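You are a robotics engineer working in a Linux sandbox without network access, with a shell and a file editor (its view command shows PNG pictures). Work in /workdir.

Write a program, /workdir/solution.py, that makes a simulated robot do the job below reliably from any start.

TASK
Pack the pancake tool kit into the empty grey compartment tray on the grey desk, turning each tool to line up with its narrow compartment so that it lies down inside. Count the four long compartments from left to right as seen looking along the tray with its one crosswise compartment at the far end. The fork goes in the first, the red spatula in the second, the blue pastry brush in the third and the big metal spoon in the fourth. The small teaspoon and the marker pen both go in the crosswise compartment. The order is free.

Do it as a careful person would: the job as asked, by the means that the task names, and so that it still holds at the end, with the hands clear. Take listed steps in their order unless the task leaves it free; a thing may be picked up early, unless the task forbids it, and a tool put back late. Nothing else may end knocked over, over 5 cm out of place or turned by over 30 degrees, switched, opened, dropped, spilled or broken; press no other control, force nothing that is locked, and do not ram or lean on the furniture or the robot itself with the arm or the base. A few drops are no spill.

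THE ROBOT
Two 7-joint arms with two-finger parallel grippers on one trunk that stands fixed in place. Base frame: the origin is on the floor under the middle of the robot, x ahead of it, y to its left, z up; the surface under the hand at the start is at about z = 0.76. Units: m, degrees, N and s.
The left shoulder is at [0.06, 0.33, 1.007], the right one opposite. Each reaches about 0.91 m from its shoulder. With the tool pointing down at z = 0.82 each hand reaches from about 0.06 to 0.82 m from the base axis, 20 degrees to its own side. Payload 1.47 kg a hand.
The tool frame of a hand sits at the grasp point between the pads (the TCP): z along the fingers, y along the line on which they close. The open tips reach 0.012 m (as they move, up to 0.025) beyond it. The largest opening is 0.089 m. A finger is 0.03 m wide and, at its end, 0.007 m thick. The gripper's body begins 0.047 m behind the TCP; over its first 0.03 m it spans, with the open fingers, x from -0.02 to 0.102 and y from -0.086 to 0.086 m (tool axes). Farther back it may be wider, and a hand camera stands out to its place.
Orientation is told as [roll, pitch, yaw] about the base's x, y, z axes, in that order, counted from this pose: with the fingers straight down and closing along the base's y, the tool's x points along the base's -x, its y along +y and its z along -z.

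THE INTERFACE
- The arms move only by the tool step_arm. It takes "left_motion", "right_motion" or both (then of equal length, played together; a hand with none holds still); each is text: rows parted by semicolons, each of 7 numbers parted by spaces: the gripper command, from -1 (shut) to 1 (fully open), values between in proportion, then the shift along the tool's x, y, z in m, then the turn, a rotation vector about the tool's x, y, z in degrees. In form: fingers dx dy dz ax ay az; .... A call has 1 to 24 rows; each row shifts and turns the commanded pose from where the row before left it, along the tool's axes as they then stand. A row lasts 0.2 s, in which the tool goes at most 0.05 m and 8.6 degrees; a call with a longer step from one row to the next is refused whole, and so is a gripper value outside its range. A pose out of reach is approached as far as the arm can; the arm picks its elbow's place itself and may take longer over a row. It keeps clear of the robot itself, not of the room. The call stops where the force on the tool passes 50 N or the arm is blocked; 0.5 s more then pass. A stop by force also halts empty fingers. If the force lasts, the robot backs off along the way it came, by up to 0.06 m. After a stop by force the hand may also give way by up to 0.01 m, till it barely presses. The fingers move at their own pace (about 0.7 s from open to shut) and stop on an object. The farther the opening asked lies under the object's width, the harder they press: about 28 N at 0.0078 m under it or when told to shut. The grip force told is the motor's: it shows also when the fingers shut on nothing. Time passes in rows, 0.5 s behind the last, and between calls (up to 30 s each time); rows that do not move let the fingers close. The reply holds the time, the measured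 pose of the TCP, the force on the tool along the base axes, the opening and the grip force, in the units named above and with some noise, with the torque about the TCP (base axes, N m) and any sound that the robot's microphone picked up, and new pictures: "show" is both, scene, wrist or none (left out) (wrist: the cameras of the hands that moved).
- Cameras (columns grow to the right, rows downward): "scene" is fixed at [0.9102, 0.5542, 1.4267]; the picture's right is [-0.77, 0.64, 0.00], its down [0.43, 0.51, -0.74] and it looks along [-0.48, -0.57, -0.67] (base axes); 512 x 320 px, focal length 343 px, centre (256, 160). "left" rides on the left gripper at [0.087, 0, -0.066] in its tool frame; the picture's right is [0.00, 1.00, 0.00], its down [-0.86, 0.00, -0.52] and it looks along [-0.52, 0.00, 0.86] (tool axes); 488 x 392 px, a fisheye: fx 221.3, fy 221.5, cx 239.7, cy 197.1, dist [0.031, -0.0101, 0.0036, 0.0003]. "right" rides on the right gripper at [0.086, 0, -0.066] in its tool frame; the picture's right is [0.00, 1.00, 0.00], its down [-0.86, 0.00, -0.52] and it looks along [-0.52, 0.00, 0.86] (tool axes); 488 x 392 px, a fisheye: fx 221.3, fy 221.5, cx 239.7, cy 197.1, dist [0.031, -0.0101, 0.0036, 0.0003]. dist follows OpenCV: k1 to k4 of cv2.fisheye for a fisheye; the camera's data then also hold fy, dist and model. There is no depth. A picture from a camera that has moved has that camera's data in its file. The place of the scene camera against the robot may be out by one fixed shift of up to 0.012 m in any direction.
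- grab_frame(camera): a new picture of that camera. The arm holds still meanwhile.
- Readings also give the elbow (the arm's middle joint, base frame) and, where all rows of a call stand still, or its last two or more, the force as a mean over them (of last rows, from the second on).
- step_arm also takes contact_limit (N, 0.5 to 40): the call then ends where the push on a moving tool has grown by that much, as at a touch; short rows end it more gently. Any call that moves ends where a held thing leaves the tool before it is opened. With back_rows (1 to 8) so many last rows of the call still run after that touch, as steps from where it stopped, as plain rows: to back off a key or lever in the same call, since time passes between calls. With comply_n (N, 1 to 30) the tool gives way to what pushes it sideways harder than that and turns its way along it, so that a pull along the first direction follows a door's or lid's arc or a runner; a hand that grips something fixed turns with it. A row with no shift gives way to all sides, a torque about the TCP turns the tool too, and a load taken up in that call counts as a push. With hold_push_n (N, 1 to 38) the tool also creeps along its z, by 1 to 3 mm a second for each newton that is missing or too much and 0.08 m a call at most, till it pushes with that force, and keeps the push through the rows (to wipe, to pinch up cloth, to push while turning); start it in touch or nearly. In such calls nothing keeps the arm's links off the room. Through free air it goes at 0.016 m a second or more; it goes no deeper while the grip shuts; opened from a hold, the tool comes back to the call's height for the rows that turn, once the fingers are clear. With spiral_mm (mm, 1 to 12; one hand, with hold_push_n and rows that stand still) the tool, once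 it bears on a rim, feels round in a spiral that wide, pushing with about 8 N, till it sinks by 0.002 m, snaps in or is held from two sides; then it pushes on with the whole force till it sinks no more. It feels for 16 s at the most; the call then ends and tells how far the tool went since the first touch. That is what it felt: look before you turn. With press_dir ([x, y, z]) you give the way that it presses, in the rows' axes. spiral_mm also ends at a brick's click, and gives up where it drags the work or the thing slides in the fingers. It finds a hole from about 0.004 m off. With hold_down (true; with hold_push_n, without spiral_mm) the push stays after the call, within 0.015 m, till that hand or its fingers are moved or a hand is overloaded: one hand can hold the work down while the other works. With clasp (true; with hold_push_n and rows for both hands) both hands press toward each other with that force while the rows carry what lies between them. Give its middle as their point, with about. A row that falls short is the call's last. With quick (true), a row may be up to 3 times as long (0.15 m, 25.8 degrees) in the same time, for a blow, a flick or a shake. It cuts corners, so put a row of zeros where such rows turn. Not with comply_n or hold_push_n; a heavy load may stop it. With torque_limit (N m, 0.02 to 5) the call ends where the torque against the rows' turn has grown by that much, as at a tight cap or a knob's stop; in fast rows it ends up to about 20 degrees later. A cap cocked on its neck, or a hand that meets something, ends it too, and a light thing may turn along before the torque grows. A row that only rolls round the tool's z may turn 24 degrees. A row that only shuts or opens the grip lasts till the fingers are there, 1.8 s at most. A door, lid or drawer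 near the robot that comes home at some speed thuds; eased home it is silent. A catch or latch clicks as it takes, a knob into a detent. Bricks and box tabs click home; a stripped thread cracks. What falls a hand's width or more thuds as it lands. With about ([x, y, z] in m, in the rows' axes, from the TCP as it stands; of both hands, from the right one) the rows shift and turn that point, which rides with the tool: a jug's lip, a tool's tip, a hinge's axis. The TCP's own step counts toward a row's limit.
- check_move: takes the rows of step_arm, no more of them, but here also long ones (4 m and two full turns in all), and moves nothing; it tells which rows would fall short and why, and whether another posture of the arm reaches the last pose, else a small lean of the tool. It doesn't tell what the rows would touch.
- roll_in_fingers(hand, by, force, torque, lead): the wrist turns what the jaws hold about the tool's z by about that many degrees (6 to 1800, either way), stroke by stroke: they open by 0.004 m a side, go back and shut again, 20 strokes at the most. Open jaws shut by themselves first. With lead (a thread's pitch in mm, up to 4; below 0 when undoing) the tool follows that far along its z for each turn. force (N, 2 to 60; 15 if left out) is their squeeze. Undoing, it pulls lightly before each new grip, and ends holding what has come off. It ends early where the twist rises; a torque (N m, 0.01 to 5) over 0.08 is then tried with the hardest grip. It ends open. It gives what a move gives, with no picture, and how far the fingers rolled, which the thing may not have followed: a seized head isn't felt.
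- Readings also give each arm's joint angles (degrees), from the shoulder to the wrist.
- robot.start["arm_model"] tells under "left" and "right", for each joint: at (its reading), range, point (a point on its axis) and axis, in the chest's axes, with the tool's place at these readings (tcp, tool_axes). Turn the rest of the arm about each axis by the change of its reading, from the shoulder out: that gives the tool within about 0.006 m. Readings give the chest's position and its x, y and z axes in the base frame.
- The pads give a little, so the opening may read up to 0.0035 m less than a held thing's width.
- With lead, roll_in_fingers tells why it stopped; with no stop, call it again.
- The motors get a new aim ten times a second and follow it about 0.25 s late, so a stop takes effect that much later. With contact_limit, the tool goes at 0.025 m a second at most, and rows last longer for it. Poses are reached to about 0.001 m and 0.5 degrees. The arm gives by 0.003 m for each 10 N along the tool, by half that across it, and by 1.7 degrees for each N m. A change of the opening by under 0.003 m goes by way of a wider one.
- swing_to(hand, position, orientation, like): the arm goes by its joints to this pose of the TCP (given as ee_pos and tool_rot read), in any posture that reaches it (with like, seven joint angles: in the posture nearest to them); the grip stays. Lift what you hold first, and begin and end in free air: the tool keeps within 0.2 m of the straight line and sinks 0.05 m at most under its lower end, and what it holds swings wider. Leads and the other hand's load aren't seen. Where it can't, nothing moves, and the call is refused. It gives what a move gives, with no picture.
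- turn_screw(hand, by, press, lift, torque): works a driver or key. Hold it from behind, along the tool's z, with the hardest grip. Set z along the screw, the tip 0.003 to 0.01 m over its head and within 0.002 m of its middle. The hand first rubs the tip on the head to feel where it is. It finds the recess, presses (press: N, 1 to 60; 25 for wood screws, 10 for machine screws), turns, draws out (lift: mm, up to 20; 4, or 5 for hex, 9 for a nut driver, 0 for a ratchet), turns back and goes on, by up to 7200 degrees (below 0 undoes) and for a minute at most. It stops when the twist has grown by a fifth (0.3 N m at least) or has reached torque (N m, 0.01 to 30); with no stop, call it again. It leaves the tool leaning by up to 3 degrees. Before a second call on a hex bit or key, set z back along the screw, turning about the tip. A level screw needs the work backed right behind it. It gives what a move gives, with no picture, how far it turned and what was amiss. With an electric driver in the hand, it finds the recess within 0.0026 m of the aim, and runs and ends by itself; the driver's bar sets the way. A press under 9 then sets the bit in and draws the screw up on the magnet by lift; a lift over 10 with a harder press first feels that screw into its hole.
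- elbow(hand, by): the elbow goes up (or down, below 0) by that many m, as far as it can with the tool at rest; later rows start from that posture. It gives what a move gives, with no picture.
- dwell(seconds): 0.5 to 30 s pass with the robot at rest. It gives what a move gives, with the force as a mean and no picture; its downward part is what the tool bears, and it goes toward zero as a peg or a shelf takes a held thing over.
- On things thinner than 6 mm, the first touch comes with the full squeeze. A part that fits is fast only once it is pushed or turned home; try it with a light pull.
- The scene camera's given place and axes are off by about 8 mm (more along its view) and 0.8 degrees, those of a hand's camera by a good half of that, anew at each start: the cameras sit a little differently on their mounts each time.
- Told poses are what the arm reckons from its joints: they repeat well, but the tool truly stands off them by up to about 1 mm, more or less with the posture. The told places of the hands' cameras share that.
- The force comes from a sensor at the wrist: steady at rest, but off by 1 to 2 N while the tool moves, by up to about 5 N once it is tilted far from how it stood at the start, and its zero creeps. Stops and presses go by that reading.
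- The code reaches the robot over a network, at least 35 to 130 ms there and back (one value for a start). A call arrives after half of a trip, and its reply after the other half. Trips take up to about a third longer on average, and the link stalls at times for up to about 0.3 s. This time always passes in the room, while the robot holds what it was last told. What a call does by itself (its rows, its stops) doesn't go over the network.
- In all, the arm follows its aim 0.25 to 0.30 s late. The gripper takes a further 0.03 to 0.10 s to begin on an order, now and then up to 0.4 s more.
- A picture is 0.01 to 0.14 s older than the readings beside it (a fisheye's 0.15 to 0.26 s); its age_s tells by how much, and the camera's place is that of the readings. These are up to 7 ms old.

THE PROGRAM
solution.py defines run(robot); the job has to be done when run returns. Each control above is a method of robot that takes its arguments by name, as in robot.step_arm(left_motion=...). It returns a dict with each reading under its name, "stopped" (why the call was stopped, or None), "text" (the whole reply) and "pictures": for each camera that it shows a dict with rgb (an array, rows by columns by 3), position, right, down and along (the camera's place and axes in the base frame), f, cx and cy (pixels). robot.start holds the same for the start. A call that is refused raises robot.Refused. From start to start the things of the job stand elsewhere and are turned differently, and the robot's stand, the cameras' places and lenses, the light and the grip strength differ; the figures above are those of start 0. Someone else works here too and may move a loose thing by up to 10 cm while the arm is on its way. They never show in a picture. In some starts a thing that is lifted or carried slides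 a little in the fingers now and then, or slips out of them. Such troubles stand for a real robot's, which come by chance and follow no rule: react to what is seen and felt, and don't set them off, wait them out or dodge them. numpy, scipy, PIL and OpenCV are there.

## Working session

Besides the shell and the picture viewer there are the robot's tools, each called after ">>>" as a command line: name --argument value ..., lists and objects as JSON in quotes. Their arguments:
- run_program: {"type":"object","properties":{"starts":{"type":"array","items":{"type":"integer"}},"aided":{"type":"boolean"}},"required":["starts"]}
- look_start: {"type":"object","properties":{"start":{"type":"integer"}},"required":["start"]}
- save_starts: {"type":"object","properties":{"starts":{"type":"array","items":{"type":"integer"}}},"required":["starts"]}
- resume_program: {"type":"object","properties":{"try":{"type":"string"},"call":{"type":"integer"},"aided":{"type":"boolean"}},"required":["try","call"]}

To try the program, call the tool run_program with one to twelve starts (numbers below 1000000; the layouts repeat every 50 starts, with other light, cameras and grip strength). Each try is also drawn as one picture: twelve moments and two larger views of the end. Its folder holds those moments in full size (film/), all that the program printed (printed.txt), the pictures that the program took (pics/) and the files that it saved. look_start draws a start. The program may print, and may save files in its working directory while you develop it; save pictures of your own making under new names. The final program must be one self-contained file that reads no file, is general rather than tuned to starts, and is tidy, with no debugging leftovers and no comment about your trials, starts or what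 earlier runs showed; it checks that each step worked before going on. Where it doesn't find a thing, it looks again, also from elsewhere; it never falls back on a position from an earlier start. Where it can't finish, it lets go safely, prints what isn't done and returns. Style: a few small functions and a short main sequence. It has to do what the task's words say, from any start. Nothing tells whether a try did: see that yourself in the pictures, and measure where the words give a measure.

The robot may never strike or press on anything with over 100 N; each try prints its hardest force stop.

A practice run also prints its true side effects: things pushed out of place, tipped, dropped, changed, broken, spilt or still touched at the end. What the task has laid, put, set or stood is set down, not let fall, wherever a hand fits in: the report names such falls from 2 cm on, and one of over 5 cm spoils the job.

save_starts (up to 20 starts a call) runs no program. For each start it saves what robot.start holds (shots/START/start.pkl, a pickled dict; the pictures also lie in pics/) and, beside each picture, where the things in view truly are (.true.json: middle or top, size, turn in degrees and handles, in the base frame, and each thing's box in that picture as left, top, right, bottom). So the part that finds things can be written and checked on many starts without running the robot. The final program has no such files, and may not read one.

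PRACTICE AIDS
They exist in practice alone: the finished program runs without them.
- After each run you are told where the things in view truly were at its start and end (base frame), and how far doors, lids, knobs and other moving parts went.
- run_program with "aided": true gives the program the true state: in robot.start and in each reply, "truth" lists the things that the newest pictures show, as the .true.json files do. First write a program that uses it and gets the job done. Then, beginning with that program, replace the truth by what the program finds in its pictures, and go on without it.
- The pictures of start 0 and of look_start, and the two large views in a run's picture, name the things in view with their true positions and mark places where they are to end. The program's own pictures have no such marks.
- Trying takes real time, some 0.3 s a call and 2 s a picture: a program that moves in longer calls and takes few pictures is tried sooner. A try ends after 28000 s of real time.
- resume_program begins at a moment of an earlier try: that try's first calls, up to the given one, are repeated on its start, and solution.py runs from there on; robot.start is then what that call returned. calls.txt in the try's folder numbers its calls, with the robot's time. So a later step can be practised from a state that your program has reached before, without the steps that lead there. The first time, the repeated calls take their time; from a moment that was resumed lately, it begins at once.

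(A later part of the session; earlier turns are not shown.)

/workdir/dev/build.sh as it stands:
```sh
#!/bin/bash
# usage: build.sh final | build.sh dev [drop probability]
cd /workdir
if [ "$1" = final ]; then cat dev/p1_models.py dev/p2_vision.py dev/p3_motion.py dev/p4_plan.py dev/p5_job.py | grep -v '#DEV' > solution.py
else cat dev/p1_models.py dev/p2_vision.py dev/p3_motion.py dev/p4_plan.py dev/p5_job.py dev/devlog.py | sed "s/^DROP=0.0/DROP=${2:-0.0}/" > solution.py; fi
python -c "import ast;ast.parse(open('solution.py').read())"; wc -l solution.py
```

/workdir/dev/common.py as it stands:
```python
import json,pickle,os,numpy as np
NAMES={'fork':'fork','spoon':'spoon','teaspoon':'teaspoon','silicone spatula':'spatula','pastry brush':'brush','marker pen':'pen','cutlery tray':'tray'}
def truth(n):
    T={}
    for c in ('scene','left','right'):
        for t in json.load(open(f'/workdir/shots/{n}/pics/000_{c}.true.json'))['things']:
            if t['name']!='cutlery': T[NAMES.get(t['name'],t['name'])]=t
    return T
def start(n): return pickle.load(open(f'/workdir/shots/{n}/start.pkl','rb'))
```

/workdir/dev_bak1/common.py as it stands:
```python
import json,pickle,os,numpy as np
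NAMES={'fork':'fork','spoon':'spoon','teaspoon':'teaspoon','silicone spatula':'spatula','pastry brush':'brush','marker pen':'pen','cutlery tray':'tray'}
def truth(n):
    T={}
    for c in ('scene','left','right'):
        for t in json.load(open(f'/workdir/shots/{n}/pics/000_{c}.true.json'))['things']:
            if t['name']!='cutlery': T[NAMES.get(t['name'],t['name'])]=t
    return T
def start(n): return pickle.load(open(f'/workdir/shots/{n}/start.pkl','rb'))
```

```bash
cd /workdir/dev; cat p5_job.py; cat devlog.py; cat off.py; cat show.py
```

```text
# ------------------------------------------------------------------- the job

SURVEY = [((0.30, 0.17, 0.34), 40), ((0.62, 0, 0.30), 90), ((0.80, 0.17, 0.34), 180), ((0.50, 0.27, 0.34), 270)]
ROUNDS = 5                                   # times to go over all the tools
TRIES = 5                                    # moves of one tool in a round


class Job:
    def __init__(self, robot):
        self.arms = [Arm(robot, "left"), Arm(robot, "right")]
        self.failures = (Setback, robot.Refused)
        self.arm = self.arms[0]              # the arm at work; the other one is parked
        self.tray = None
        self.places = {}                     # where each tool was last seen or left

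    def use(self, arm):
        self.arms[arm is self.arms[0]].park()
        self.arm = arm
        return arm

    def arm_for(self, point):
        """Put the nearer arm to work, unless the one at work is nearly as near."""
        return self.use(min(self.arms, key=lambda arm: max(np.linalg.norm((point - arm.shoulder)[:2]), 0.6)
                            - 0.05 * (arm is self.arm)))

    def note(self, views, tools):
        self.places.update(find_tools(tools, views, self.tray, self.places))

    def survey(self, arm):
        """Look over the tray and one side of the desk, each time from slightly different places."""
        self.use(arm)
        for _ in range(3):
            views = [arm.look((x, y * arm.sign, DESK + z) + RANDOM.uniform(-0.015, 0.015, 3), yaw * arm.sign)
                     for (x, y, z), yaw in SURVEY]
            tray = find_tray(views)
            if tray is not None:
                self.tray = tray
                return self.note(views, TOOLS)
        raise Setback("the tray was not found")

    def sweep(self):
        """Look straight down into every compartment."""
        views = []
        for tool in sorted(TOOLS[:5], key=lambda tool: (tool.slot.y, tool.slot.x)):
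            slot = compartment(tool, self.tray)
            yaw = bearing(slot[:3, 0])
            views.append(self.arm_for(self.tray[:3, 3]).look(apply(slot, (0, 0, 0.3)), yaw, yaw + 180))
        self.note(views, TOOLS)

    def inspect(self, tool, guess):
        """Look closely at the place where a tool should be, from two sides; gives its pose or None."""
        arm, views = self.arm_for(guess[:3, 3]), []
        stances = [frame(guess[:3, 3], bearing(guess[:3, 0]) + turn) for turn in (0, 180)]
        stance = min(stances, key=lambda stance: abs(arm.twist(stance @ DOWN) - 0.3 * arm.twist(arm.pose)))
        for aside in (-0.026, 0.026):
            camera = apply(stance, (0.04 - tool.end, aside, 0.2) + RANDOM.uniform(-0.005, 0.005, 3))
            views.append(arm.look(camera, bearing(stance[:3, 0])))
        tray = fit_tray(views, self.tray)
        if tray is None or apart(tray, self.tray) > 4 * MM:
            self.survey(arm)
        found = find_tools(TOOLS, views, self.tray, {**self.places, tool: guess})
        self.places.pop(tool, None)
        self.places.update(found)
        return found.get(tool)

    def locate(self, tool):
        """The tool's pose, confirmed from close by; if it isn't where it was, search for it."""
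        searches = [self.sweep] + [lambda arm=arm: self.survey(arm) for arm in self.arms[::-self.arm.sign]][::-1]
        for _ in range(8):
            guess = self.places.get(tool)
            if guess is None and not searches:
                break
            if guess is None:
                searches.pop(0)()
                continue
            pose = self.inspect(tool, guess)
            if pose is not None and apart(pose, guess) < 0.025:
                return pose
        raise Setback("it was not found")

    def plan(self, tool, pose):
        """How to bring the tool into its compartment, or failing that to a handier place."""
        walls = apply(self.tray, WALL_EDGES)
        others = np.vstack([apply(place, other.edge) for other, place in self.places.items() if other is not tool]
                           or [np.zeros(3)])
        obstacles = np.vstack([walls, others])
        options = list(picks(tool, pose, self.arms, obstacles))
        return (best_plan(tool, [pick for pick in options if pick.firm], list(berths(tool, self.tray, others)), walls)
                or slide_plan(tool, pose, options, obstacles))

    def grasp(self, tool, pick):
        arm = self.use(pick.arm)
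        arm.straighten()
        arm.opening = pick.opening
        arm.travel(pick.hand @ frame((0, 0, -0.055)))
        if arm.feel(pick.hand) > 6 * MM:
            raise Setback("the fingers met something on the way down")
        width = 2 * tool.half(pick.grip.x)
        arm.set_opening(0 if pick.firm else width - 5 * MM)
        if not arm.holds or abs(arm.read("width") - width) > 7 * MM:
            arm.set_opening(pick.opening)
            raise Setback("the fingers did not close on its handle")

    def release(self):
        """Part the fingers a little and draw them straight out."""
        self.arm.set_opening(self.arm.read("width") + RELEASE + 2 * MM)
        self.arm.move(self.arm.pose @ frame((0, 0, -0.02)), above(self.arm.pose), step=0.02)

    def carry(self, tool, pose, plan):
        """Lift the tool, bring it over its compartment and lay it down there."""
        arm = self.arm
        in_hand = np.linalg.inv(arm.pose) @ pose
        try:
            arm.move(raised(arm.pose, 0.02), step=0.01)
            self.check_hold()
            arm.travel(above(plan.place, 0.075))
            self.check_hold()
            view = arm.snap()
            for part in tool.parts:
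                view.blot(view.clear, apply(arm.pose @ in_hand, part.inside * 1.1))
            tray = fit_tray([view], self.tray)
            if tray is None:
                raise Setback("the tray has been moved")
            place = raised(tray @ np.linalg.inv(self.tray) @ plan.place, -1 * MM)
            if apart(tray, self.tray) < 3 * MM:
                place = raised(plan.place, -1 * MM)
            else:
                arm.move(above(place, 0.075))
            if arm.feel(place) > 0.012 and arm.holds and arm.feel(place) > 0.012:
                raise Setback("it does not go down into its compartment")
            self.check_hold()
        finally:
            self.places[tool] = arm.pose @ in_hand

    def check_hold(self):
        if not self.arm.holds:
            raise Setback("it slipped out of the fingers")

    def put_back(self, tool, pose, pick):
        """Lay a tool that is still in the hand down where it was taken from."""
        try:
            self.arm.travel(raised(pick.hand, 0.06))
        finally:
            if self.arm.holds:
                self.arm.feel(raised(self.arm.pose, (pick.hand - self.arm.pose)[2, 3]))
            self.places[tool] = self.arm.pose @ np.linalg.inv(pick.hand) @ pose

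    def shift(self, tool, pose):
        """Move the tool as planned; whatever happens, the hand ends empty and clear."""
        plan = self.plan(tool, pose)
        if plan is None:
            raise Setback("the fingers cannot get at it")
        try:
            self.grasp(tool, plan.pick)
            if is_packed(tool, plan.goal, self.tray):
                self.carry(tool, pose, plan)
            else:
                self.arm.move(raised(self.arm.pose, 2 * MM), raised(plan.place, 2 * MM), step=5 * MM, contact_limit=4)
                self.places[tool] = plan.goal
        except self.failures:
            if self.arm.holds:
                self.put_back(tool, pose, plan.pick)
            raise
        finally:
            last = self.places[tool]
            self.places[tool] = frame((*last[:2, 3], min(last[2, 3], DESK + 0.02)), bearing(last[:3, 0]))
            self.release()

    def pack(self, tool):
        """Move the tool till it is seen to lie in its compartment; tells if it lay there from the first."""
        for attempt in range(TRIES):
            try:
                pose = self.locate(tool)
                if is_packed(tool, pose, self.tray):
                    self.undone.pop(tool, None)
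                    return attempt == 0
                self.undone[tool] = "it does not lie in its compartment"
                self.shift(tool, pose)
            except self.failures as setback:
                self.undone[tool] = setback
                print(f"{tool.name}: {setback}")
                if "not found" in str(setback) or "cannot" in str(setback):
                    break
        return False


def run(robot):
    job = Job(robot)
    job.undone = dict.fromkeys(TOOLS, "not begun")
    for arm in job.arms:
        job.survey(arm)
    for _ in range(ROUNDS):
        if all([job.pack(tool) for tool in TOOLS]):
            break
    job.arm.park()
    for tool, reason in job.undone.items():
        print(f"Not done: the {tool.name} is not packed ({reason}).")


# ======================================================================= dev: logging wrapper (truth for diagnostics only)
import pickle, time, traceback
KEY={'red spatula':'silicone spatula','pastry brush':'pastry brush','fork':'fork','big spoon':'spoon','teaspoon':'teaspoon','marker pen':'marker pen'}
DROP=0.0
def tpose(t): return frame((*t['centre'][:2],t['foot_top_z'][0]),t['yaw'])
def fmt(v): return ' '.join(f'{x:.0f}' for x in v)
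class Log:
    def __init__(s,robot):
        s.r=robot; s.start=robot.start; s.Refused=robot.Refused; s.T={}; s.D=[]; s.tag=''; s.last=robot.start; s.held=None; s.f=open('dev.txt','w'); s.note(robot.start); s.n=0; s.job=None
    def say(s,*a): print(f"{s.last['time_s']:6.1f}",*a,file=s.f,flush=True)
    def note(s,r):
        for t in r.get('truth') or []:
            o=s.T.get(t['name'])
            if t['name']=='cutlery' or 'centre' not in t: continue
            if o and t['name']!=s.held and (np.linalg.norm(np.subtract(o['centre'],t['centre']))>.0025 or abs((o.get('yaw',0)-t.get('yaw',0)+180)%360-180)>2): s.say('   MOVED',s.tag,t['name'],o['centre'],o.get('yaw'),'->',t['centre'],t.get('yaw'))
            s.T[t['name']]=t
    def got(s,r):
        s.last=r; s.note(r)
        if r['stopped']: s.say('   STOP',s.tag,r['stopped'][:90])
        ex=[l for l in r['text'].split('\n') if not l.startswith(('time_s','left_','right_','chest','stopped')) and 'joints allow' not in l]
        if ex: s.say('   TEXT',str(ex)[:200])
        return r
    def step_arm(s,**k): return s.got(s.r.step_arm(**k))
    def swing_to(s,**k):
        j=s.last[k['hand']+'_joint angles']; t=s.last['time_s']; r=s.got(s.r.swing_to(**k)); s.say('   swing',k['hand'],fmt(j),'->',fmt(r[k['hand']+'_joint angles']),round(r['time_s']-t,1)); return r
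    def grab_frame(s,camera):
        r=s.r.grab_frame(camera=camera); s.note(r)
        s.D.append((camera,{k:v for k,v in s.last.items() if k not in('pictures','truth')},r['pictures'][camera],s.tag,dict(s.T),s.job.tray,s.n,dict((t.name,p) for t,p in s.job.places.items()))); return r
    def err(s,name,p):
        t=s.T.get(name)
        if t is None or p is None: return 'None' if p is None else fmt(p[:3,3]*1000)+f' yaw {bearing(p[:3,0]):.0f} slope {np.degrees(np.arcsin(p[2,0])):.0f}'
        e=within(tpose(t),p[:3,3])*1000; y=(bearing(p[:3,0])-t['yaw']+180)%360-180
        return f"err {fmt(e)} yaw {y:.1f}"+(f" slope {np.degrees(np.arcsin(p[2,0])):.0f} tilt {t['tilt']} z {t['foot_top_z']}" if abs(p[2,0])>.01 or t['tilt']>3 else '')+(' BAD' if abs(e[0])>12 or abs(e[1])>5 or abs(y)>8 else '')
_run=run
def run(robot):
    L=Log(robot); t0=time.time(); rnd=np.random.default_rng(int(abs(robot.start['pictures']['left']['rgb'].sum())))
    def wrap(name,before=None,after=None):
        f=getattr(Job,name)
        def g(self,*a):
            L.job=self; old=L.tag,L.n
            if before: before(self,*a)
            try: r=f(self,*a)
            except Exception as e:
                if not getattr(e,'said',0): L.say(' SETBACK',name,repr(e)[:160]); e.said=1
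                raise
            finally: L.tag=old[0]
            if after: after(self,r,*a)
            return r
        setattr(Job,name,g)
    def tag(t): L.tag=t; L.n+=1
    def all_places(j): return ' | '.join(f'{t.name[-5:]} {L.err(KEY[t.name],j.places.get(t))}' for t in TOOLS)
    wrap('survey',lambda j,a:tag('survey'),lambda j,r,a:L.say('survey',a.side,'tray',L.err('cutlery tray',j.tray),'|',all_places(j)))
    wrap('sweep',lambda j:tag('sweep'),lambda j,r:L.say('sweep',all_places(j)))
    def insp(j,r,t,g):
        G=sorted(find_tools.last,key=lambda g:-g[0]); L.held=None
        L.say('inspect',f'#{len(L.D)-2}',t.name,j.arm.side[0],L.err(KEY[t.name],r),[(g[2].name[-5:],round(float(g[0]),2)) for g in G if g[1] is r or g[2].metal==t.metal and g[0]>.18][:3],'PACKED' if r is not None and is_packed(t,r,j.tray) else '')
    wrap('inspect',lambda j,t,g:tag('close '+KEY[t.name]),insp)
    wrap('plan',None,lambda j,p,t,pose:L.say('plan',t.name,p and f"{p.pick.arm.side} cost {p.cost:.0f} x {p.pick.grip.x} depth {p.pick.grip.depth*1000:.1f} open {p.pick.opening*1000:.0f} pick {fmt(coordinates(p.pick.hand)[3:])} place {fmt(coordinates(p.place)[3:])} {'' if is_packed(t,p.goal,j.tray) else 'SLIDE '+fmt((p.goal-pose)[:2,3]*1000)}"))
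    def held(j,r,t,p): L.held=KEY[t.name]; L.say('  grasped w',j.arm.read('width'))
    wrap('grasp',lambda j,t,p:tag('grasp '+KEY[t.name]),held)
    def carry(j,t,pose,p):
        tag('hover '+KEY[t.name])
        if rnd.random()<DROP:
            a=j.arm; a.move(above(a.pose)); c0,c1=coordinates(a.pose),coordinates(above(p.place)); c1[3]=c0[3]+(c1[3]-c0[3]+180)%360-180; u=rnd.uniform(.1,1); c=c0+u*(c1-c0); ih=np.linalg.inv(p.pick.hand)@pose
            a.move(hand_pose(c[:3],*c[3:])); a.set_opening(.03); a.set_opening(0); j.places[t]=a.pose@ih; raise Setback(f'DEV DROP {u:.2f}')
    wrap('carry',carry,lambda j,r,t,pose,p:L.say('  laid short',fmt((j.arm.pose-p.place)[:3,3]*1000),'walls',*fit_tray.last))
    try: _run(L)
    except Exception: L.say(traceback.format_exc()); print(traceback.format_exc()[-600:])
    finally:
        pickle.dump(L.D,open('log.pkl','wb'))
        if L.T:
            tr=tpose(L.T['cutlery tray']); o=[]
            for t in TOOLS:
                q=L.T[KEY[t.name]]; e=within(compartment(t,tr),q['centre'])
                if not(abs(e[1])<.034 and abs(e[0])<.14 and q['foot_top_z'][1]<DESK+.045): o.append(t.name)
            print('RESULT','OK' if not o else f'FAIL {o}'); L.say('RESULT','OK' if not o else f'FAIL {o}')
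        L.say('pictures',len(L.D),'real',round(time.time()-t0),'cpu',round(time.process_time()))
import sys,time,re; sys.path.insert(0,'/workdir/dev')
from common import *
exec(open('/workdir/dev/p1_models.py').read()+open('/workdir/dev/p2_vision.py').read())
np.set_printoptions(precision=1,suppress=True,linewidth=190)
KEY={'red spatula':'silicone spatula','pastry brush':'pastry brush','fork':'fork','big spoon':'spoon','teaspoon':'teaspoon','marker pen':'marker pen'}
SH={'red spatula':'spat','pastry brush':'brush','fork':'fork','big spoon':'spoon','teaspoon':'tea','marker pen':'pen'}
BY={KEY[t.name]:t for t in TOOLS}
class FakeArm:
    def __init__(s,side): s.side=side; s.mount=np.zeros(6)
    def set(s,r): s.reply=r; return s
    def read(s,k): return s.reply[s.side+'_'+k]
    @property
    def pose(s):
        p=frame(s.read('ee_pos')); p[:3,:3]=Rotation.from_euler('xyz',s.read('tool_rot'),degrees=True).as_matrix(); return p@DOWN
def tpose(t): return frame((*t['centre'][:2],t['foot_top_z'][0]),t['yaw'])
def err(p,t):
    if p is None: return None
    return np.r_[within(tpose(t),p[:3,3])*1000,(bearing(p[:3,0])-t['yaw']+180)%360-180]
def good(p,t):
    e=err(p,t); return abs(e[0])<15 and abs(e[1])<8 and abs(e[3])<10
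def report(found,T):
    o=''
    for tool in TOOLS:
        k=KEY[tool.name]
        G=[g for g in find_tools.last if g[2] is tool]
        a=max([g[0] for g in G if good(g[1],T[k])],default=0);b=max([g[0] for g in G if not good(g[1],T[k])],default=0)
        e=err(found.get(tool),T[k])
        if e is None and a<.15: continue
        o+=f" {SH[tool.name]} {100*a:.0f}/{100*b:.0f} "+('-' if e is None else ' '.join(f'{round(v)}' for v in e)+(f' p{np.degrees(np.arcsin(found[tool][2,0])):.0f}' if abs(found[tool][2,0])>1e-6 else '')+(' BAD' if not good(found[tool],T[k]) else ''))+' |'
    return o
class Run:
    def __init__(s,name):
        s.D=pickle.load(open(f'/workdir/runs/{name}/log.pkl','rb')); s.A={k:FakeArm(k) for k in ('left','right')}; s.name=name
        for k in s.A:
            ids=[i for i,d in enumerate(s.D) if d[0]==k and d[3].startswith('survey')][:4]
            s.tray=find_tray(s.views(ids)); s.t0=tpose(s.D[ids[0]][4]['cutlery tray'])
    def views(s,ids): return [View(s.D[i][2],s.A[s.D[i][0]].set(s.D[i][1])) for i in ids]
    def tray_at(s,i): return tpose(s.D[i][4]['cutlery tray'])@np.linalg.inv(s.t0)@s.tray
    def groups(s,pat):
        for (side,tag),g in itertools.groupby(range(len(s.D)),lambda i:(s.D[i][0],s.D[i][3])):
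            g=list(g)
            if re.search(pat,f'#{g[0]} {tag}'): yield tag,g
def draw(view,items,scale=2):
    im=view.picture['rgb'][:300,:,::-1]; im=np.clip(im*(125/np.median(im[20:200,100:390])),0,255).astype(np.uint8)
    im=cv2.resize(im,None,fx=scale,fy=scale,interpolation=cv2.INTER_CUBIC)
    for tool,pose,col in items:
        for side in view.pixels(apply(pose,tool.sides(np.linspace(-tool.end,tool.end,70)))):
            for p in side: cv2.circle(im,tuple(int(v) for v in np.round((p+.5)*scale-.5)),1 if scale>2 else 0,col,-1)
    return im
def tile(ims,n,f='/tmp/m0.png'):
    while len(ims)%n: ims.append(ims[0]*0)
    cv2.imwrite(f,np.vstack([np.hstack(ims[i:i+n]) for i in range(0,len(ims),n)]))
import sys,pickle,cv2,numpy as np,re
ims=[]
for spec in sys.argv[1:]:
    run,pat=spec.split(':')
    D=pickle.load(open(f'/workdir/runs/{run}/log.pkl','rb'))
    for i,d in enumerate(D):
        if re.search(pat,f'#{i} {d[3]}'):
            im=d[2]['rgb'][:300,:,::-1]; im=np.clip(im*(125/np.median(im[20:200,100:390])),0,255).astype(np.uint8).copy(); cv2.putText(im,f'{run[4:]} #{i} {d[3]}',(5,292),0,.5,(0,255,255)); ims.append(im)
n=4 if len(ims)>6 else 3
while len(ims)%n: ims.append(ims[0]*0)
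cv2.imwrite('/tmp/m0.png',np.vstack([np.hstack(ims[i:i+n]) for i in range(0,len(ims),n)]))
```

```bash
cd /workdir/dev; ./build.sh dev; ls /workdir/runs
```

```text
980 solution.py
004_start0
005_start19
006_start0
006_start25
006_start3
006_start7
007_start17
007_start37
007_start4
007_start45
```

>>> run_program --starts '[0,1,2,6]' --aided true

```text
start 0: the program ran to its end; ended at 1618 s after 522 calls; force stops 0; side effects: none; picture: runs/008_start0/film.png
truly, at the start (base frame, m): fork middle [0.45, -0.21, 0.771], turned 0.0 degrees; cutlery top [0.478, -0.033, 0.764], turned 0.0 degrees; silicone spatula middle [0.5, 0.3, 0.766], turned 0.0 degrees; cutlery top [0.546, -0.033, 0.764], turned 0.0 degrees; pastry brush middle [0.45, 0.21, 0.766], turned 0.0 degrees; cutlery top [0.614, -0.033, 0.764], turned 0.0 degrees; spoon middle [0.793, -0.208, 0.769], turned 85.0 degrees; cutlery top [0.682, -0.033, 0.764], turned 0.0 degrees; teaspoon middle [0.497, -0.296, 0.767], turned 30.0 degrees; cutlery top [0.58, 0.138, 0.764], turned 0.0 degrees; marker pen middle [0.788, 0.145, 0.769], turned 96.0 degrees; cutlery tray middle [0.58, 0.0, 0.785], turned 0.0 degrees
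truly, at the end (base frame, m): fork middle [0.477, -0.034, 0.775], turned 91.0 degrees; cutlery top [0.478, -0.033, 0.764], turned 0.0 degrees; silicone spatula middle [0.545, -0.032, 0.77], turned -90.0 degrees; cutlery top [0.546, -0.033, 0.764], turned 0.0 degrees; pastry brush middle [0.612, -0.034, 0.77], turned -90.0 degrees; cutlery top [0.614, -0.033, 0.764], turned 0.0 degrees; spoon middle [0.681, -0.038, 0.773], turned 91.0 degrees; cutlery top [0.682, -0.033, 0.764], turned 0.0 degrees; teaspoon middle [0.632, 0.145, 0.771], turned -7.0 degrees; cutlery top [0.58, 0.138, 0.764], turned 0.0 degrees; marker pen middle [0.529, 0.136, 0.773], turned 175.0 degrees
teaspoon: the fingers did not close on its handle
marker pen: the left hand fell short of its goal
marker pen: the left hand fell short of its goal
marker pen: the left hand fell short of its goal
marker pen: the left hand fell short of its goal
marker pen: the left hand fell short of its goal
marker pen: the left hand fell short of its goal
marker pen: the left hand fell short of its goal
marker pen: the left hand fell short of its goal
marker pen: the left hand fell short of its goal
marker pen: the left hand fell short of its goal
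marker pen: the left hand fell short of its goal
marker pen: the left hand fell short of its goal
marker pen: the left hand fell short of its goal
marker pen: the left hand fell short of its goal
marker pen: the left hand fell short of its goal
marker pen: the left hand fell short of its goal
marker pen: the left hand fell short of its goal
marker pen: the left hand fell short of its goal
marker pen: the left hand fell short of its goal
marker pen: the left hand fell short of its goal
marker pen: the left hand fell short of its goal
marker pen: the left hand fell short of its goal
marker pen: the left hand fell short of its goal
RESULT OK

start 1: the program ran to its end; ended at 622 s after 189 calls; force stops 0; side effects: none; picture: runs/008_start1/film.png
truly, at the start (base frame, m): fork middle [0.283, -0.136, 0.771], turned -77.0 degrees; cutlery top [0.428, -0.083, 0.764], turned 0.0 degrees; silicone spatula middle [0.45, 0.25, 0.766], turned 0.0 degrees; cutlery top [0.496, -0.083, 0.764], turned 0.0 degrees; pastry brush middle [0.4, 0.16, 0.766], turned 0.0 degrees; cutlery top [0.564, -0.083, 0.764], turned 0.0 degrees; spoon middle [0.827, -0.181, 0.769], turned 17.0 degrees; cutlery top [0.632, -0.083, 0.764], turned 0.0 degrees; teaspoon middle [0.419, -0.304, 0.767], turned -151.0 degrees; cutlery top [0.53, 0.088, 0.764], turned 0.0 degrees; marker pen middle [0.633, 0.214, 0.769], turned -94.0 degrees; cutlery tray middle [0.53, -0.05, 0.785], turned 0.0 degrees
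truly, at the end (base frame, m): fork middle [0.427, -0.077, 0.775], turned -90.0 degrees; cutlery top [0.428, -0.083, 0.764], turned 0.0 degrees; silicone spatula middle [0.495, -0.083, 0.77], turned -90.0 degrees; cutlery top [0.496, -0.083, 0.764], turned 0.0 degrees; pastry brush middle [0.562, -0.082, 0.77], turned -89.0 degrees; cutlery top [0.564, -0.083, 0.764], turned 0.0 degrees; spoon middle [0.631, -0.085, 0.773], turned 90.0 degrees; cutlery top [0.632, -0.083, 0.764], turned 0.0 degrees; teaspoon middle [0.48, 0.082, 0.771], turned 174.0 degrees; cutlery top [0.53, 0.088, 0.764], turned 0.0 degrees; marker pen middle [0.58, 0.09, 0.773], turned -5.0 degrees; bottle cap middle [0.698, 0.565, 1.075], turned 20.0 degrees; water bottle middle [0.698, 0.565, 0.92], turned 20.0 degrees
fork: the fingers did not close on its handle
RESULT OK

start 2: the program ran to its end; ended at 1250 s after 441 calls; force stops 0; side effects: none; picture: runs/008_start2/film.png
truly, at the start (base frame, m): fork middle [0.29, -0.276, 0.771], turned -65.0 degrees; cutlery top [0.428, -0.083, 0.764], turned 0.0 degrees; silicone spatula middle [0.472, 0.243, 0.766], turned -157.0 degrees; cutlery top [0.496, -0.083, 0.764], turned 0.0 degrees; pastry brush middle [0.281, 0.167, 0.766], turned -87.0 degrees; cutlery top [0.564, -0.083, 0.764], turned 0.0 degrees; spoon middle [0.819, -0.332, 0.769], turned 107.0 degrees; cutlery top [0.632, -0.083, 0.764], turned 0.0 degrees; teaspoon middle [0.449, -0.33, 0.767], turned 154.0 degrees; cutlery top [0.53, 0.088, 0.764], turned 0.0 degrees; marker pen middle [0.817, 0.076, 0.769], turned -162.0 degrees; cutlery tray middle [0.53, -0.05, 0.785], turned 0.0 degrees
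truly, at the end (base frame, m): fork middle [0.428, -0.083, 0.775], turned 90.0 degrees; cutlery top [0.428, -0.083, 0.764], turned 0.0 degrees; silicone spatula middle [0.498, -0.085, 0.77], turned 90.0 degrees; cutlery top [0.496, -0.083, 0.764], turned 0.0 degrees; pastry brush middle [0.565, -0.083, 0.77], turned -89.0 degrees; cutlery top [0.564, -0.083, 0.764], turned 0.0 degrees; spoon middle [0.819, -0.332, 0.769], turned 107.0 degrees; cutlery top [0.632, -0.083, 0.764], turned 0.0 degrees; teaspoon middle [0.478, 0.082, 0.771], turned 174.0 degrees; cutlery top [0.53, 0.088, 0.764], turned 0.0 degrees; marker pen middle [0.586, 0.092, 0.773], turned 174.0 degrees; water bottle middle [0.698, 0.565, 0.92], turned 20.0 degrees
big spoon: the right hand fell short of its goal
big spoon: the right hand fell short of its goal
big spoon: the right hand fell short of its goal
big spoon: the right hand fell short of its goal
big spoon: the right hand fell short of its goal
big spoon: the right hand fell short of its goal
big spoon: the right hand fell short of its goal
big spoon: the right hand fell short of its goal
big spoon: the right hand fell short of its goal
big spoon: the right hand fell short of its goal
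big spoon: the right hand fell short of its goal
big spoon: the right hand fell short of its goal
big spoon: the right hand fell short of its goal
big spoon: the right hand fell short of its goal
big spoon: the right hand fell short of its goal
big spoon: the right hand fell short of its goal
big spoon: the right hand fell short of its goal
big spoon: the right hand fell short of its goal
big spoon: the right hand fell short of its goal
big spoon: the right hand fell short of its goal
big spoon: the right hand fell short of its goal
big spoon: the right hand fell short of its goal
big spoon: the right hand fell short of its goal
big spoon: the right hand fell short of its goal
big spoon: the right hand fell short of its goal
Not done: the big spoon is not packed (the right hand fell short of its goal).
RESULT FAIL ['big spoon']

start 6: the program ran to its end; ended at 602 s after 177 calls; force stops 0; side effects: none; picture: runs/008_start6/film.png
truly, at the start (base frame, m): fork middle [0.364, -0.179, 0.771], turned 3.0 degrees; cutlery top [0.378, 0.017, 0.764], turned 0.0 degrees; silicone spatula middle [0.4, 0.35, 0.766], turned 0.0 degrees; cutlery top [0.446, 0.017, 0.764], turned 0.0 degrees; pastry brush middle [0.35, 0.26, 0.766], turned 0.0 degrees; cutlery top [0.514, 0.017, 0.764], turned 0.0 degrees; spoon middle [0.597, -0.2, 0.769], turned 161.0 degrees; cutlery top [0.582, 0.017, 0.764], turned 0.0 degrees; teaspoon middle [0.373, -0.244, 0.767], turned -165.0 degrees; cutlery top [0.48, 0.188, 0.764], turned 0.0 degrees; marker pen middle [0.713, 0.179, 0.769], turned 84.0 degrees; cutlery tray middle [0.48, 0.05, 0.785], turned 0.0 degrees
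truly, at the end (base frame, m): fork middle [0.379, 0.018, 0.775], turned 90.0 degrees; cutlery top [0.378, 0.017, 0.764], turned 0.0 degrees; silicone spatula middle [0.447, 0.019, 0.77], turned -90.0 degrees; cutlery top [0.446, 0.017, 0.764], turned 0.0 degrees; pastry brush middle [0.513, 0.019, 0.77], turned -90.0 degrees; cutlery top [0.514, 0.018, 0.764], turned 0.0 degrees; spoon middle [0.584, 0.021, 0.773], turned -90.0 degrees; cutlery top [0.582, 0.018, 0.764], turned 0.0 degrees; teaspoon middle [0.531, 0.196, 0.771], turned -6.0 degrees; cutlery top [0.48, 0.188, 0.764], turned 0.0 degrees; marker pen middle [0.423, 0.187, 0.773], turned -5.0 degrees
RESULT OK
```

```bash
cd /workdir/runs; cut -c1-260 008_start0/dev.txt | head -70; tail -3 008_start0/dev.txt
```

```text
   3.7    swing right -70 23 94 112 -24 71 -147 -> -6 0 20 113 -0 66 -165 2.5
  14.1    swing left 77 -19 -54 119 -16 73 -151 -> 18 -10 -2 120 -0 71 -164 2.0
  28.1 survey left tray err -1 1 0 yaw -0.0 | fork None | spoon None | spoon None | atula err 0 0 0 yaw -0.1 | brush err -3 1 0 yaw 0.1 | r pen err 1 2 0 yaw -0.1
  71.0 survey right tray err -1 1 0 yaw -0.0 | fork err -1 2 0 yaw -0.1 | spoon err -6 1 0 yaw -1.9 | spoon err 1 2 0 yaw 0.1 | atula err 0 0 0 yaw -0.1 | brush err -3 1 0 yaw 0.1 | r pen err 8 2 0 yaw -0.8
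  99.0 inspect #8 fork r err 0 -0 0 yaw 0.1 [('fork', 0.38), ('fork', 0.38), ('spoon', 0.31)] 
  99.0 plan fork right cost 14 x -0.025 depth 5.2 open 25 pick -180 0 6 place -90 0 6 
 112.8   grasped w 0.0091
 122.5    STOP hover fork stopped in row 16 (right hand): the force on the tool changed by as much as was asked; the
 122.5   laid short -0 -0 -0 walls [97.  0.] [97.  0.]
 130.3 inspect #11 fork r err 1 -0 0 yaw -0.2 [('fork', 0.28), ('fork', 0.27), ('fork', 0.25)] PACKED
 141.6 inspect #13 teaspoon r err -1 0 0 yaw -0.7 [('spoon', 0.34), ('spoon', 0.22)] 
 141.6 plan teaspoon right cost 17 x 0.0 depth 5.3 open 23 pick -151 0 12 place 175 0 12 
 154.1    MOVED grasp teaspoon teaspoon [0.497, -0.296, 0.767] 30.0 -> [0.586, -0.288, 0.767] 28.0
 156.1  SETBACK grasp Setback('the fingers did not close on its handle')
 163.3 inspect #15 teaspoon r None [] 
 183.5 sweep fork err 2 0 0 yaw -0.7 | spoon err 0 -2 3 yaw 1.1 slope 0 tilt 13 z [0.757, 0.778] | spoon err -6 -0 0 yaw -1.2 | atula err -1 1 0 yaw -0.4 | brush err -2 1 0 yaw 0.0 | r pen err 8 2 0 yaw -0.8
 203.4 inspect #22 teaspoon r err -0 -0 3 yaw 0.1 slope 0 tilt 13 z [0.757, 0.778] [('spoon', 0.26), ('fork', 0.24), ('fork', 0.23)] 
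 203.4 plan teaspoon right cost 18 x 0.0 depth 5.3 open 23 pick -152 0 12 place 175 0 12 
 217.8   grasped w 0.0068
 227.6   laid short -0 -0 -1 walls [76. 27.] [77. 28.]
 241.1 inspect #25 teaspoon l err -1 1 3 yaw -0.3 slope 0 tilt 13 z [0.761, 0.782] [('spoon', 0.36), ('spoon', 0.36), ('spoon', 0.36)] PACKED
 255.9    swing right 45 -46 -50 132 -34 84 30 -> -3 -27 -16 134 -8 72 5 1.8
 263.2 inspect #27 big spoon r err 1 0 0 yaw -0.4 [('spoon', 0.29), ('spoon', 0.21), ('spoon', 0.21)] 
 263.2 plan big spoon right cost 28 x 0.005 depth 8.1 open 24 pick -95 10 0 place -90 0 0 
 277.9   grasped w 0.0075
 287.6    STOP hover spoon stopped in row 16 (right hand): the force on the tool changed by as much as was asked; the
 287.6   laid short 1 -5 -0 walls [86. 13.] [86. 30.]
 295.2 inspect #30 big spoon r err 1 0 1 yaw -0.2 slope 0 tilt 4 z [0.763, 0.783] [('spoon', 0.29), ('spoon', 0.26), ('spoon', 0.24)] PACKED
 312.4    swing left 47 -1 -47 126 -1 54 -0 -> 47 -1 -47 126 -1 54 -0 1.7
 314.2 inspect #32 red spatula l err -0 0 0 yaw -0.1 [('atula', 0.76), ('atula', 0.76), ('brush', 0.61)] 
 314.2 plan red spatula left cost 10 x 0.0 depth 7.0 open 32 pick 180 0 0 place 90 0 0 
 328.2   grasped w 0.0164
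 338.1    STOP hover silicone spatula stopped in row 17 (left hand): the force on the tool changed by as much as was asked; the 
 338.1   laid short -1 -0 -0 walls [58.  0.] [68.  0.]
 360.7 survey left tray err -1 0 0 yaw -0.1 | fork err 4 1 0 yaw -0.4 | spoon err -1 1 3 yaw 1.8 slope 0 tilt 13 z [0.761, 0.782] | spoon err 2 1 1 yaw -0.7 slope 0 tilt 4 z [0.763, 0.783] | atula err -0 -1 0 yaw -0.1 | brush err -3 0 0 yaw -0.2 | r pen err 1 
 360.7 inspect #39 red spatula l err -0 -1 0 yaw -0.2 [('atula', 0.75), ('atula', 0.75), ('atula', 0.75)] PACKED
 394.4    swing left 93 -3 -75 108 -3 72 109 -> 24 -1 -7 108 -0 72 107 2.4
 400.2 inspect #41 pastry brush l err -1 0 0 yaw -0.1 [('brush', 0.72), ('brush', 0.72), ('r pen', 0.28)] 
 400.2 plan pastry brush left cost 15 x -0.042 depth 6.0 open 31 pick 180 0 0 place 90 0 0 
 418.2   grasped w 0.0172
 428.2    STOP hover pastry brush stopped in row 17 (left hand): the force on the tool changed by as much as was asked; the 
 428.2   laid short -1 -0 -0 walls [86.  0.] [86.  0.]
 435.6 inspect #44 pastry brush l err -0 -1 0 yaw -0.1 [('brush', 0.69), ('brush', 0.68), ('brush', 0.68)] PACKED
 456.3 inspect #46 marker pen l err 2 2 0 yaw -0.7 [('r pen', 0.66), ('r pen', 0.65), ('r pen', 0.31)] 
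 456.3 plan marker pen left cost 31 x 0.0 depth 2.9 open 33 pick -85 5 -12 place 175 0 -12 
 469.3    TEXT ['left hand out of reach, approached as far as the arm can: row 8 (row 8: the arm is stretched; short by 0.003 m and 4.0 degrees)']
 470.3    TEXT ['left hand out of reach, approached as far as the arm can: row 2 (row 2: the arm is stretched; short by 0.001 m and 7.0 degrees)']
 471.3    TEXT ['left hand out of reach, approached as far as the arm can: row 2 (row 2: the arm is stretched; short by 0.002 m and 5.0 degrees)']
 471.3  SETBACK grasp Setback('the left hand fell short of its goal')
 482.0 inspect #48 marker pen l err 2 2 0 yaw -0.7 [('r pen', 0.68), ('r pen', 0.68), ('r pen', 0.32)] 
 482.0 plan marker pen left cost 31 x 0.0 depth 2.9 open 33 pick -85 5 -12 place 175 0 -12 
 492.9    TEXT ['left hand out of reach, approached as far as the arm can: row 8 (row 8: the arm is stretched; short by 0.003 m and 7.0 degrees)']
 493.7    TEXT ['left hand out of reach, approached as far as the arm can: row 1 (row 1: the arm is stretched; short by 0.001 m and 3.0 degrees)']
 494.8    TEXT ['left hand out of reach, approached as far as the arm can: row 2 (row 2: the arm is stretched; short by 0.002 m and 5.0 degrees)']
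 494.8  SETBACK grasp Setback('the left hand fell short of its goal')
 504.3 inspect #50 marker pen l err 2 2 0 yaw -0.7 [('r pen', 0.66), ('r pen', 0.66), ('r pen', 0.27)] 
 504.3 plan marker pen left cost 31 x 0.0 depth 2.9 open 33 pick -85 5 -12 place 175 0 -12 
 516.5    TEXT ['left hand out of reach, approached as far as the arm can: row 8 (row 8: the arm is stretched; short by 0.004 m and 7.0 degrees)']
 517.5    TEXT ['left hand out of reach, approached as far as the arm can: row 2 (row 2: the arm is stretched; short by 0.0 m and 5.0 degrees)']
 518.5    TEXT ['left hand out of reach, approached as far as the arm can: row 2 (row 2: the arm is stretched; short by 0.003 m and 3.0 degrees)']
 518.5  SETBACK grasp Setback('the left hand fell short of its goal')
 520.6    TEXT ['left hand out of reach, approached as far as the arm can: row 2 (row 2: the arm is stretched; short by 0.011 m and 0.0 degrees)']
 526.8 inspect #52 marker pen l err 3 2 0 yaw -0.7 [('r pen', 0.67), ('r pen', 0.67), ('r pen', 0.24)] 
 526.8 plan marker pen left cost 31 x 0.0 depth 2.9 open 33 pick -85 5 -12 place 175 0 -12 
 538.7    TEXT ['left hand out of reach, approached as far as the arm can: row 8 (row 8: the arm is stretched; short by 0.002 m and 6.0 degrees)']
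 539.7    TEXT ['left hand out of reach, approached as far as the arm can: row 2 (row 2: the arm is stretched; short by 0.001 m and 3.0 degrees)']
 540.7    TEXT ['left hand out of reach, approached as far as the arm can: row 2 (row 2: the arm is stretched; short by 0.003 m and 4.0 degrees)']
 540.7  SETBACK grasp Setback('the left hand fell short of its goal')
 542.9    TEXT ['left hand out of reach, approached as far as the arm can: row 1 (row 1: the arm is stretched; short by 0.01 m and 0.0 degrees)']
 549.1 inspect #54 marker pen l err 2 2 0 yaw -0.7 [('r pen', 0.67), ('r pen', 0.67), ('r pen', 0.23)] 
1599.2 inspect #167 marker pen l err 2 1 0 yaw -0.0 [('r pen', 0.61), ('r pen', 0.48), ('r pen', 0.44)] PACKED
1617.9 RESULT OK
1617.9 pictures 169 real 2384 cpu 881
```

```bash
cd /workdir/runs; cut -c1-260 008_start1/dev.txt | head -22; echo; cut -c1-260 008_start2/dev.txt | head -28; tail -n1 008*/dev.txt
```

```text
  21.2 survey left tray err 1 0 0 yaw -0.0 | fork None | spoon None | spoon None | atula err 2 -1 0 yaw -0.2 | brush err -0 -0 0 yaw -0.2 | r pen err 2 2 0 yaw 0.7
  51.1    swing left 68 -1 -51 109 -1 72 108 -> 39 -1 -22 109 -0 72 108 1.9
  70.8    swing right 41 48 -55 56 40 84 -1 -> 20 38 -9 58 6 77 12 1.7
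  74.8 survey right tray err -1 -0 0 yaw 0.0 | fork err 1 -3 0 yaw -0.9 | spoon err 0 3 0 yaw 3.1 | spoon err 0 5 0 yaw -3.4 | atula err 2 -1 0 yaw -0.2 | brush err -0 -0 0 yaw -0.2 | r pen err 2 2 0 yaw 0.7
 101.1 inspect #8 fork r err 7 -0 0 yaw -0.4 [('fork', 0.38), ('fork', 0.38), ('spoon', 0.21)] 
 101.1 plan fork left cost 9 x -0.01 depth 8.0 open 24 pick 103 0 0 place 90 0 0 
 118.8    MOVED grasp fork fork [0.283, -0.136, 0.771] -77.0 -> [0.319, -0.175, 0.771] -76.0
 120.8  SETBACK grasp Setback('the fingers did not close on its handle')
 128.0 inspect #10 fork l err 2 0 0 yaw -0.6 [('fork', 0.45), ('spoon', 0.22), ('fork', 0.2)] 
 139.1 inspect #12 fork l err 8 1 0 yaw -0.5 [('fork', 0.41), ('fork', 0.21), ('spoon', 0.2)] 
 139.1 plan fork left cost 10 x -0.01 depth 8.0 open 24 pick 101 0 0 place 90 0 0 
 153.4   grasped w 0.008
 161.6    STOP hover fork stopped in row 16 (left hand): the force on the tool changed by as much as was asked; the 
 161.6   laid short 0 -1 0 walls [83.  0.] [83.  0.]
 169.0 inspect #15 fork l err 2 1 0 yaw -0.5 [('fork', 0.43), ('fork', 0.41), ('fork', 0.41)] PACKED
 186.8    swing right 44 -46 -50 132 -33 82 29 -> -3 -27 -16 135 -8 71 5 1.7
 191.6 inspect #17 teaspoon r err 3 0 0 yaw 3.0 [('spoon', 0.31), ('spoon', 0.31), ('fork', 0.19)] 
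 191.6 plan teaspoon right cost 13 x 0.0 depth 8.3 open 23 pick -148 0 0 place 175 0 0 
 204.7   grasped w 0.0067
 214.2    STOP hover teaspoon stopped in row 17 (right hand): the force on the tool changed by as much as was asked; the
 214.2   laid short -0 -1 -1 walls [71. 50.] [71. 50.]
 221.8 inspect #20 teaspoon r err -0 1 1 yaw -0.4 slope 0 tilt 5 z [0.763, 0.779] [('spoon', 0.33), ('fork', 0.32), ('fork', 0.31)] PACKED

   4.3    swing right 116 -38 -90 104 -38 79 -144 -> 5 6 4 107 -0 67 -172 3.1
  26.1 survey left tray err 1 1 0 yaw -0.0 | fork None | spoon None | spoon None | atula err 0 0 0 yaw 0.3 | brush err 0 1 0 yaw -0.4 | r pen err 2 0 0 yaw -0.9
  51.6    swing left 85 -2 -68 110 -2 71 108 -> 56 -1 -39 109 -0 71 107 2.2
  73.0 survey right tray err 1 1 0 yaw -0.1 | fork err 1 0 0 yaw -0.2 | spoon err -1 -2 0 yaw 0.5 | spoon err 2 0 0 yaw 0.4 | atula err 0 0 0 yaw 0.3 | brush err 0 1 0 yaw -0.4 | r pen err 1 -0 0 yaw 0.0
  97.1 inspect #8 fork r err 0 -0 0 yaw -1.1 [('fork', 0.42), ('fork', 0.42), ('spoon', 0.29)] 
  97.1 plan fork right cost 7 x -0.01 depth 8.0 open 24 pick 114 0 0 place -90 0 0 
 112.4   grasped w 0.0083
 124.8    STOP hover fork stopped in row 17 (right hand): the force on the tool changed by as much as was asked; the
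 124.8   laid short 0 -0 -0 walls [78.  0.] [78.  0.]
 131.3    swing right 86 -4 -52 129 -4 54 -54 -> 40 -2 -7 129 -0 53 -57 1.9
 135.7 inspect #11 fork r err 1 -0 0 yaw 0.3 [('fork', 0.36), ('fork', 0.36), ('fork', 0.36)] PACKED
 151.2 inspect #13 teaspoon r err -1 -0 0 yaw -0.2 [('spoon', 0.36), ('fork', 0.21)] 
 151.2 plan teaspoon right cost 13 x 0.0 depth 8.3 open 23 pick 154 0 0 place 175 0 0 
 167.0   grasped w 0.0069
 177.0   laid short -0 -0 -0 walls [57. 44.] [60. 44.]
 184.9 inspect #16 teaspoon r err 1 -1 0 yaw 0.5 [('fork', 0.38), ('fork', 0.35), ('fork', 0.35)] PACKED
 202.2 inspect #18 big spoon r err 3 0 0 yaw -0.0 [('spoon', 0.36), ('spoon', 0.36), ('spoon', 0.24)] 
 202.2 plan big spoon right cost 32 x 0.005 depth 6.6 open 24 pick -73 10 -6 place -90 0 -6 
 212.2    TEXT ['right hand out of reach, approached as far as the arm can: row 7 (row 7: the arm is stretched; short by 0.002 m and 3.0 degrees)']
 215.5    TEXT ['right hand out of reach, approached as far as the arm can: row 1 (row 1: the arm is stretched; short by 0.01 m and 0.0 degrees)']
 215.5  SETBACK grasp Setback('the right hand fell short of its goal')
 219.9    TEXT ['right hand out of reach, approached as far as the arm can: row 2 (row 2: the arm is stretched; short by 0.005 m and 3.0 degrees)']
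 225.8 inspect #20 big spoon r err 3 -0 0 yaw 0.8 [('spoon', 0.33), ('spoon', 0.33), ('spoon', 0.23)] 
 225.8 plan big spoon right cost 33 x 0.005 depth 6.6 open 24 pick -72 10 -6 place -90 0 -6 
 233.9    TEXT ['right hand out of reach, approached as far as the arm can: row 7 (row 7: the arm is stretched; short by 0.002 m and 7.0 degrees)']
 237.4    TEXT ['right hand out of reach, approached as far as the arm can: row 1 (row 1: the arm is stretched; short by 0.016 m and 0.0 degrees)']
 237.4  SETBACK grasp Setback('the right hand fell short of its goal')
 241.7    TEXT ['right hand out of reach, approached as far as the arm can: row 2 (row 2: the arm is stretched; short by 0.007 m and 6.0 degrees)']
==> 008_start0/dev.txt <==
1617.9 pictures 169 real 2384 cpu 881

==> 008_start1/dev.txt <==
 621.9 pictures 62 real 1010 cpu 323

==> 008_start2/dev.txt <==
1249.6 pictures 123 real 1793 cpu 501

==> 008_start6/dev.txt <==
 602.1 pictures 59 real 978 cpu 309
```

```bash
cd /workdir/runs; sed -n 28,60p 008_start2/dev.txt | cut -c1-200; grep -n "" 008_start2/calls.txt | sed -n 50,75p | cut -c1-300; cat ../dev/reach.py
```

```text
 241.7    TEXT ['right hand out of reach, approached as far as the arm can: row 2 (row 2: the arm is stretched; short by 0.007 m and 6.0 degrees)']
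 247.7 inspect #22 big spoon r err 2 3 0 yaw -1.6 [('spoon', 0.31), ('spoon', 0.31), ('spoon', 0.24)] 
 247.7 plan big spoon right cost 32 x 0.005 depth 6.6 open 24 pick -75 10 -6 place -90 0 -6 
 255.2    TEXT ['right hand out of reach, approached as far as the arm can: row 8 (row 8: the arm is stretched; short by 0.002 m and 3.0 degrees)']
 258.5    TEXT ['right hand out of reach, approached as far as the arm can: row 2 (row 2: the arm is stretched; short by 0.002 m and 7.0 degrees)']
 258.5  SETBACK grasp Setback('the right hand fell short of its goal')
 262.7    TEXT ['right hand out of reach, approached as far as the arm can: row 3 (row 3: the arm is stretched; short by 0.007 m and 6.0 degrees)']
 268.6 inspect #24 big spoon r err 5 -0 0 yaw -0.8 [('spoon', 0.33), ('spoon', 0.27), ('spoon', 0.23)] 
 268.6 plan big spoon right cost 32 x 0.005 depth 6.6 open 24 pick -74 10 -6 place -90 0 -6 
 275.7    TEXT ['right hand out of reach, approached as far as the arm can: row 7 (row 7: the arm is stretched; short by 0.002 m and 7.0 degrees)']
 278.8    TEXT ['right hand out of reach, approached as far as the arm can: row 1 (row 1: the arm is stretched; short by 0.02 m and 0.0 degrees)']
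 278.8  SETBACK grasp Setback('the right hand fell short of its goal')
 288.0 inspect #26 big spoon r err 3 0 0 yaw 0.1 [('spoon', 0.34), ('spoon', 0.34), ('spoon', 0.25)] 
 288.0 plan big spoon right cost 33 x 0.005 depth 6.6 open 24 pick -73 10 -6 place -90 0 -6 
 298.1    TEXT ['right hand out of reach, approached as far as the arm can: row 7 (row 7: the arm is stretched; short by 0.001 m and 7.0 degrees)']
 300.1    TEXT ['right hand out of reach, approached as far as the arm can: row 5 (row 5: the arm is stretched; short by 0.011 m and 0.0 degrees)']
 301.4    TEXT ['right hand out of reach, approached as far as the arm can: row 3 (row 3: the arm is stretched; short by 0.002 m and 6.0 degrees)']
 301.4  SETBACK grasp Setback('the right hand fell short of its goal')
 311.4    swing left 44 -46 -50 132 -34 83 30 -> -4 -27 -16 135 -7 72 5 1.8
 316.2 inspect #28 red spatula l err 4 -0 0 yaw -0.1 [('atula', 0.69), ('atula', 0.68)] 
 316.2 plan red spatula left cost 13 x 0.0 depth 7.0 open 32 pick -157 0 0 place 90 0 0 
 331.8   grasped w 0.0165
 342.5    STOP hover silicone spatula stopped in row 17 (left hand): the force on the tool changed by as much as was asked; the 
 342.5   laid short 1 -0 -0 walls [101.   0.] [102.   0.]
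 350.6 inspect #31 red spatula l err 5 0 0 yaw 0.0 [('atula', 0.64), ('atula', 0.63), ('atula', 0.62)] PACKED
 366.5 inspect #33 pastry brush l err -1 0 0 yaw -0.3 [('brush', 0.7), ('brush', 0.69), ('r pen', 0.19)] 
 366.5 plan pastry brush left cost 8 x -0.012 depth 6.0 open 33 pick 93 0 0 place 90 0 0 
 380.6   grasped w 0.0188
 390.3    STOP hover pastry brush stopped in row 17 (left hand): the force on the tool changed by as much as was asked; the 
 390.3   laid short 1 0 -1 walls [101.   0.] [101.   0.]
 404.6 inspect #36 pastry brush r err -3 1 0 yaw -0.5 [('atula', 0.73), ('atula', 0.73), ('atula', 0.71)] PACKED
 431.3 inspect #38 marker pen l err 2 2 0 yaw -0.6 [('r pen', 0.72), ('r pen', 0.72), ('r pen', 0.25)] 
 431.3 plan marker pen left cost 45 x -0.015 depth -0.1 open 33 pick -163 5 24 place 175 0 24 
50:50 165.9 s step_arm
51:51 167.0 s step_arm
52:52 168.7 s step_arm
53:53 172.5 s step_arm
54:54 172.6 s grab_frame
55:55 177.0 s step_arm
56:56 178.1 s step_arm
57:57 180.3 s step_arm
58:58 182.8 s step_arm
59:59 182.9 s grab_frame
60:60 184.9 s step_arm
61:61 185.0 s grab_frame
62:62 199.9 s step_arm
63:63 200.1 s grab_frame
64:64 202.2 s step_arm
65:65 202.4 s grab_frame
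66:66 212.2 s step_arm
67:67 214.5 s step_arm
68:68 215.5 s step_arm
69:69 216.6 s step_arm
70:70 218.4 s step_arm
71:71 219.9 s step_arm
72:72 223.6 s step_arm
73:73 223.7 s grab_frame
74:74 225.8 s step_arm
75:75 226.0 s grab_frame
import sys; sys.path.insert(0,'dev')
from common import *
from motion0 import orient
m=start(0)['arm_model']['left'];P=np.array(m['point'])
ax=np.array(m['axis'])
def dl(p,i): d=p-P[i]; return np.linalg.norm(d-ax[i]*(d@ax[i]))
print(dl(P[0],3),dl(P[4],3),dl(P[4],6),(P[4]-m['tcp'])@ax[6])
def stretch(p,z,s):
    d=p-.2468*z-[.06,.33*s,1.007];h=d@z
    return np.hypot(h,np.linalg.norm(d-h*z)-.076)
for n in range(50):
    T=truth(n);o=''
    for k,us in (('spoon',np.arange(-.06,.011,.01)),('pen',np.arange(-.04,.041,.01))):
        t=T[k];a=np.radians(t['yaw']);best=None
        for roll in range(-50,51,5):
          for pitch in range(-35,36,5):
            R=orient(t['yaw'],pitch,roll)
            for u in us:
              for s in (1,-1):
                p=np.array(t['centre'])+u*np.array([np.cos(a),np.sin(a),0])-.02*R[:,2]
                if stretch(p,R[:,2],s)<.64:
                    c=(max(abs(roll),10),abs(pitch)+2*abs(roll)+abs(u)*200,roll,pitch,round(u,2),s)
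                    if best is None or c<best: best=c
        if best is None or best[1]>12: o+=f" {k} {t['centre'][:2]} {t['yaw']} d={min(np.hypot(t['centre'][0]-.06,t['centre'][1]-s*.33) for s in (1,-1)):.3f} -> {best and tuple(map(float,best[2:]))}"
    if o: print(n,o)
```

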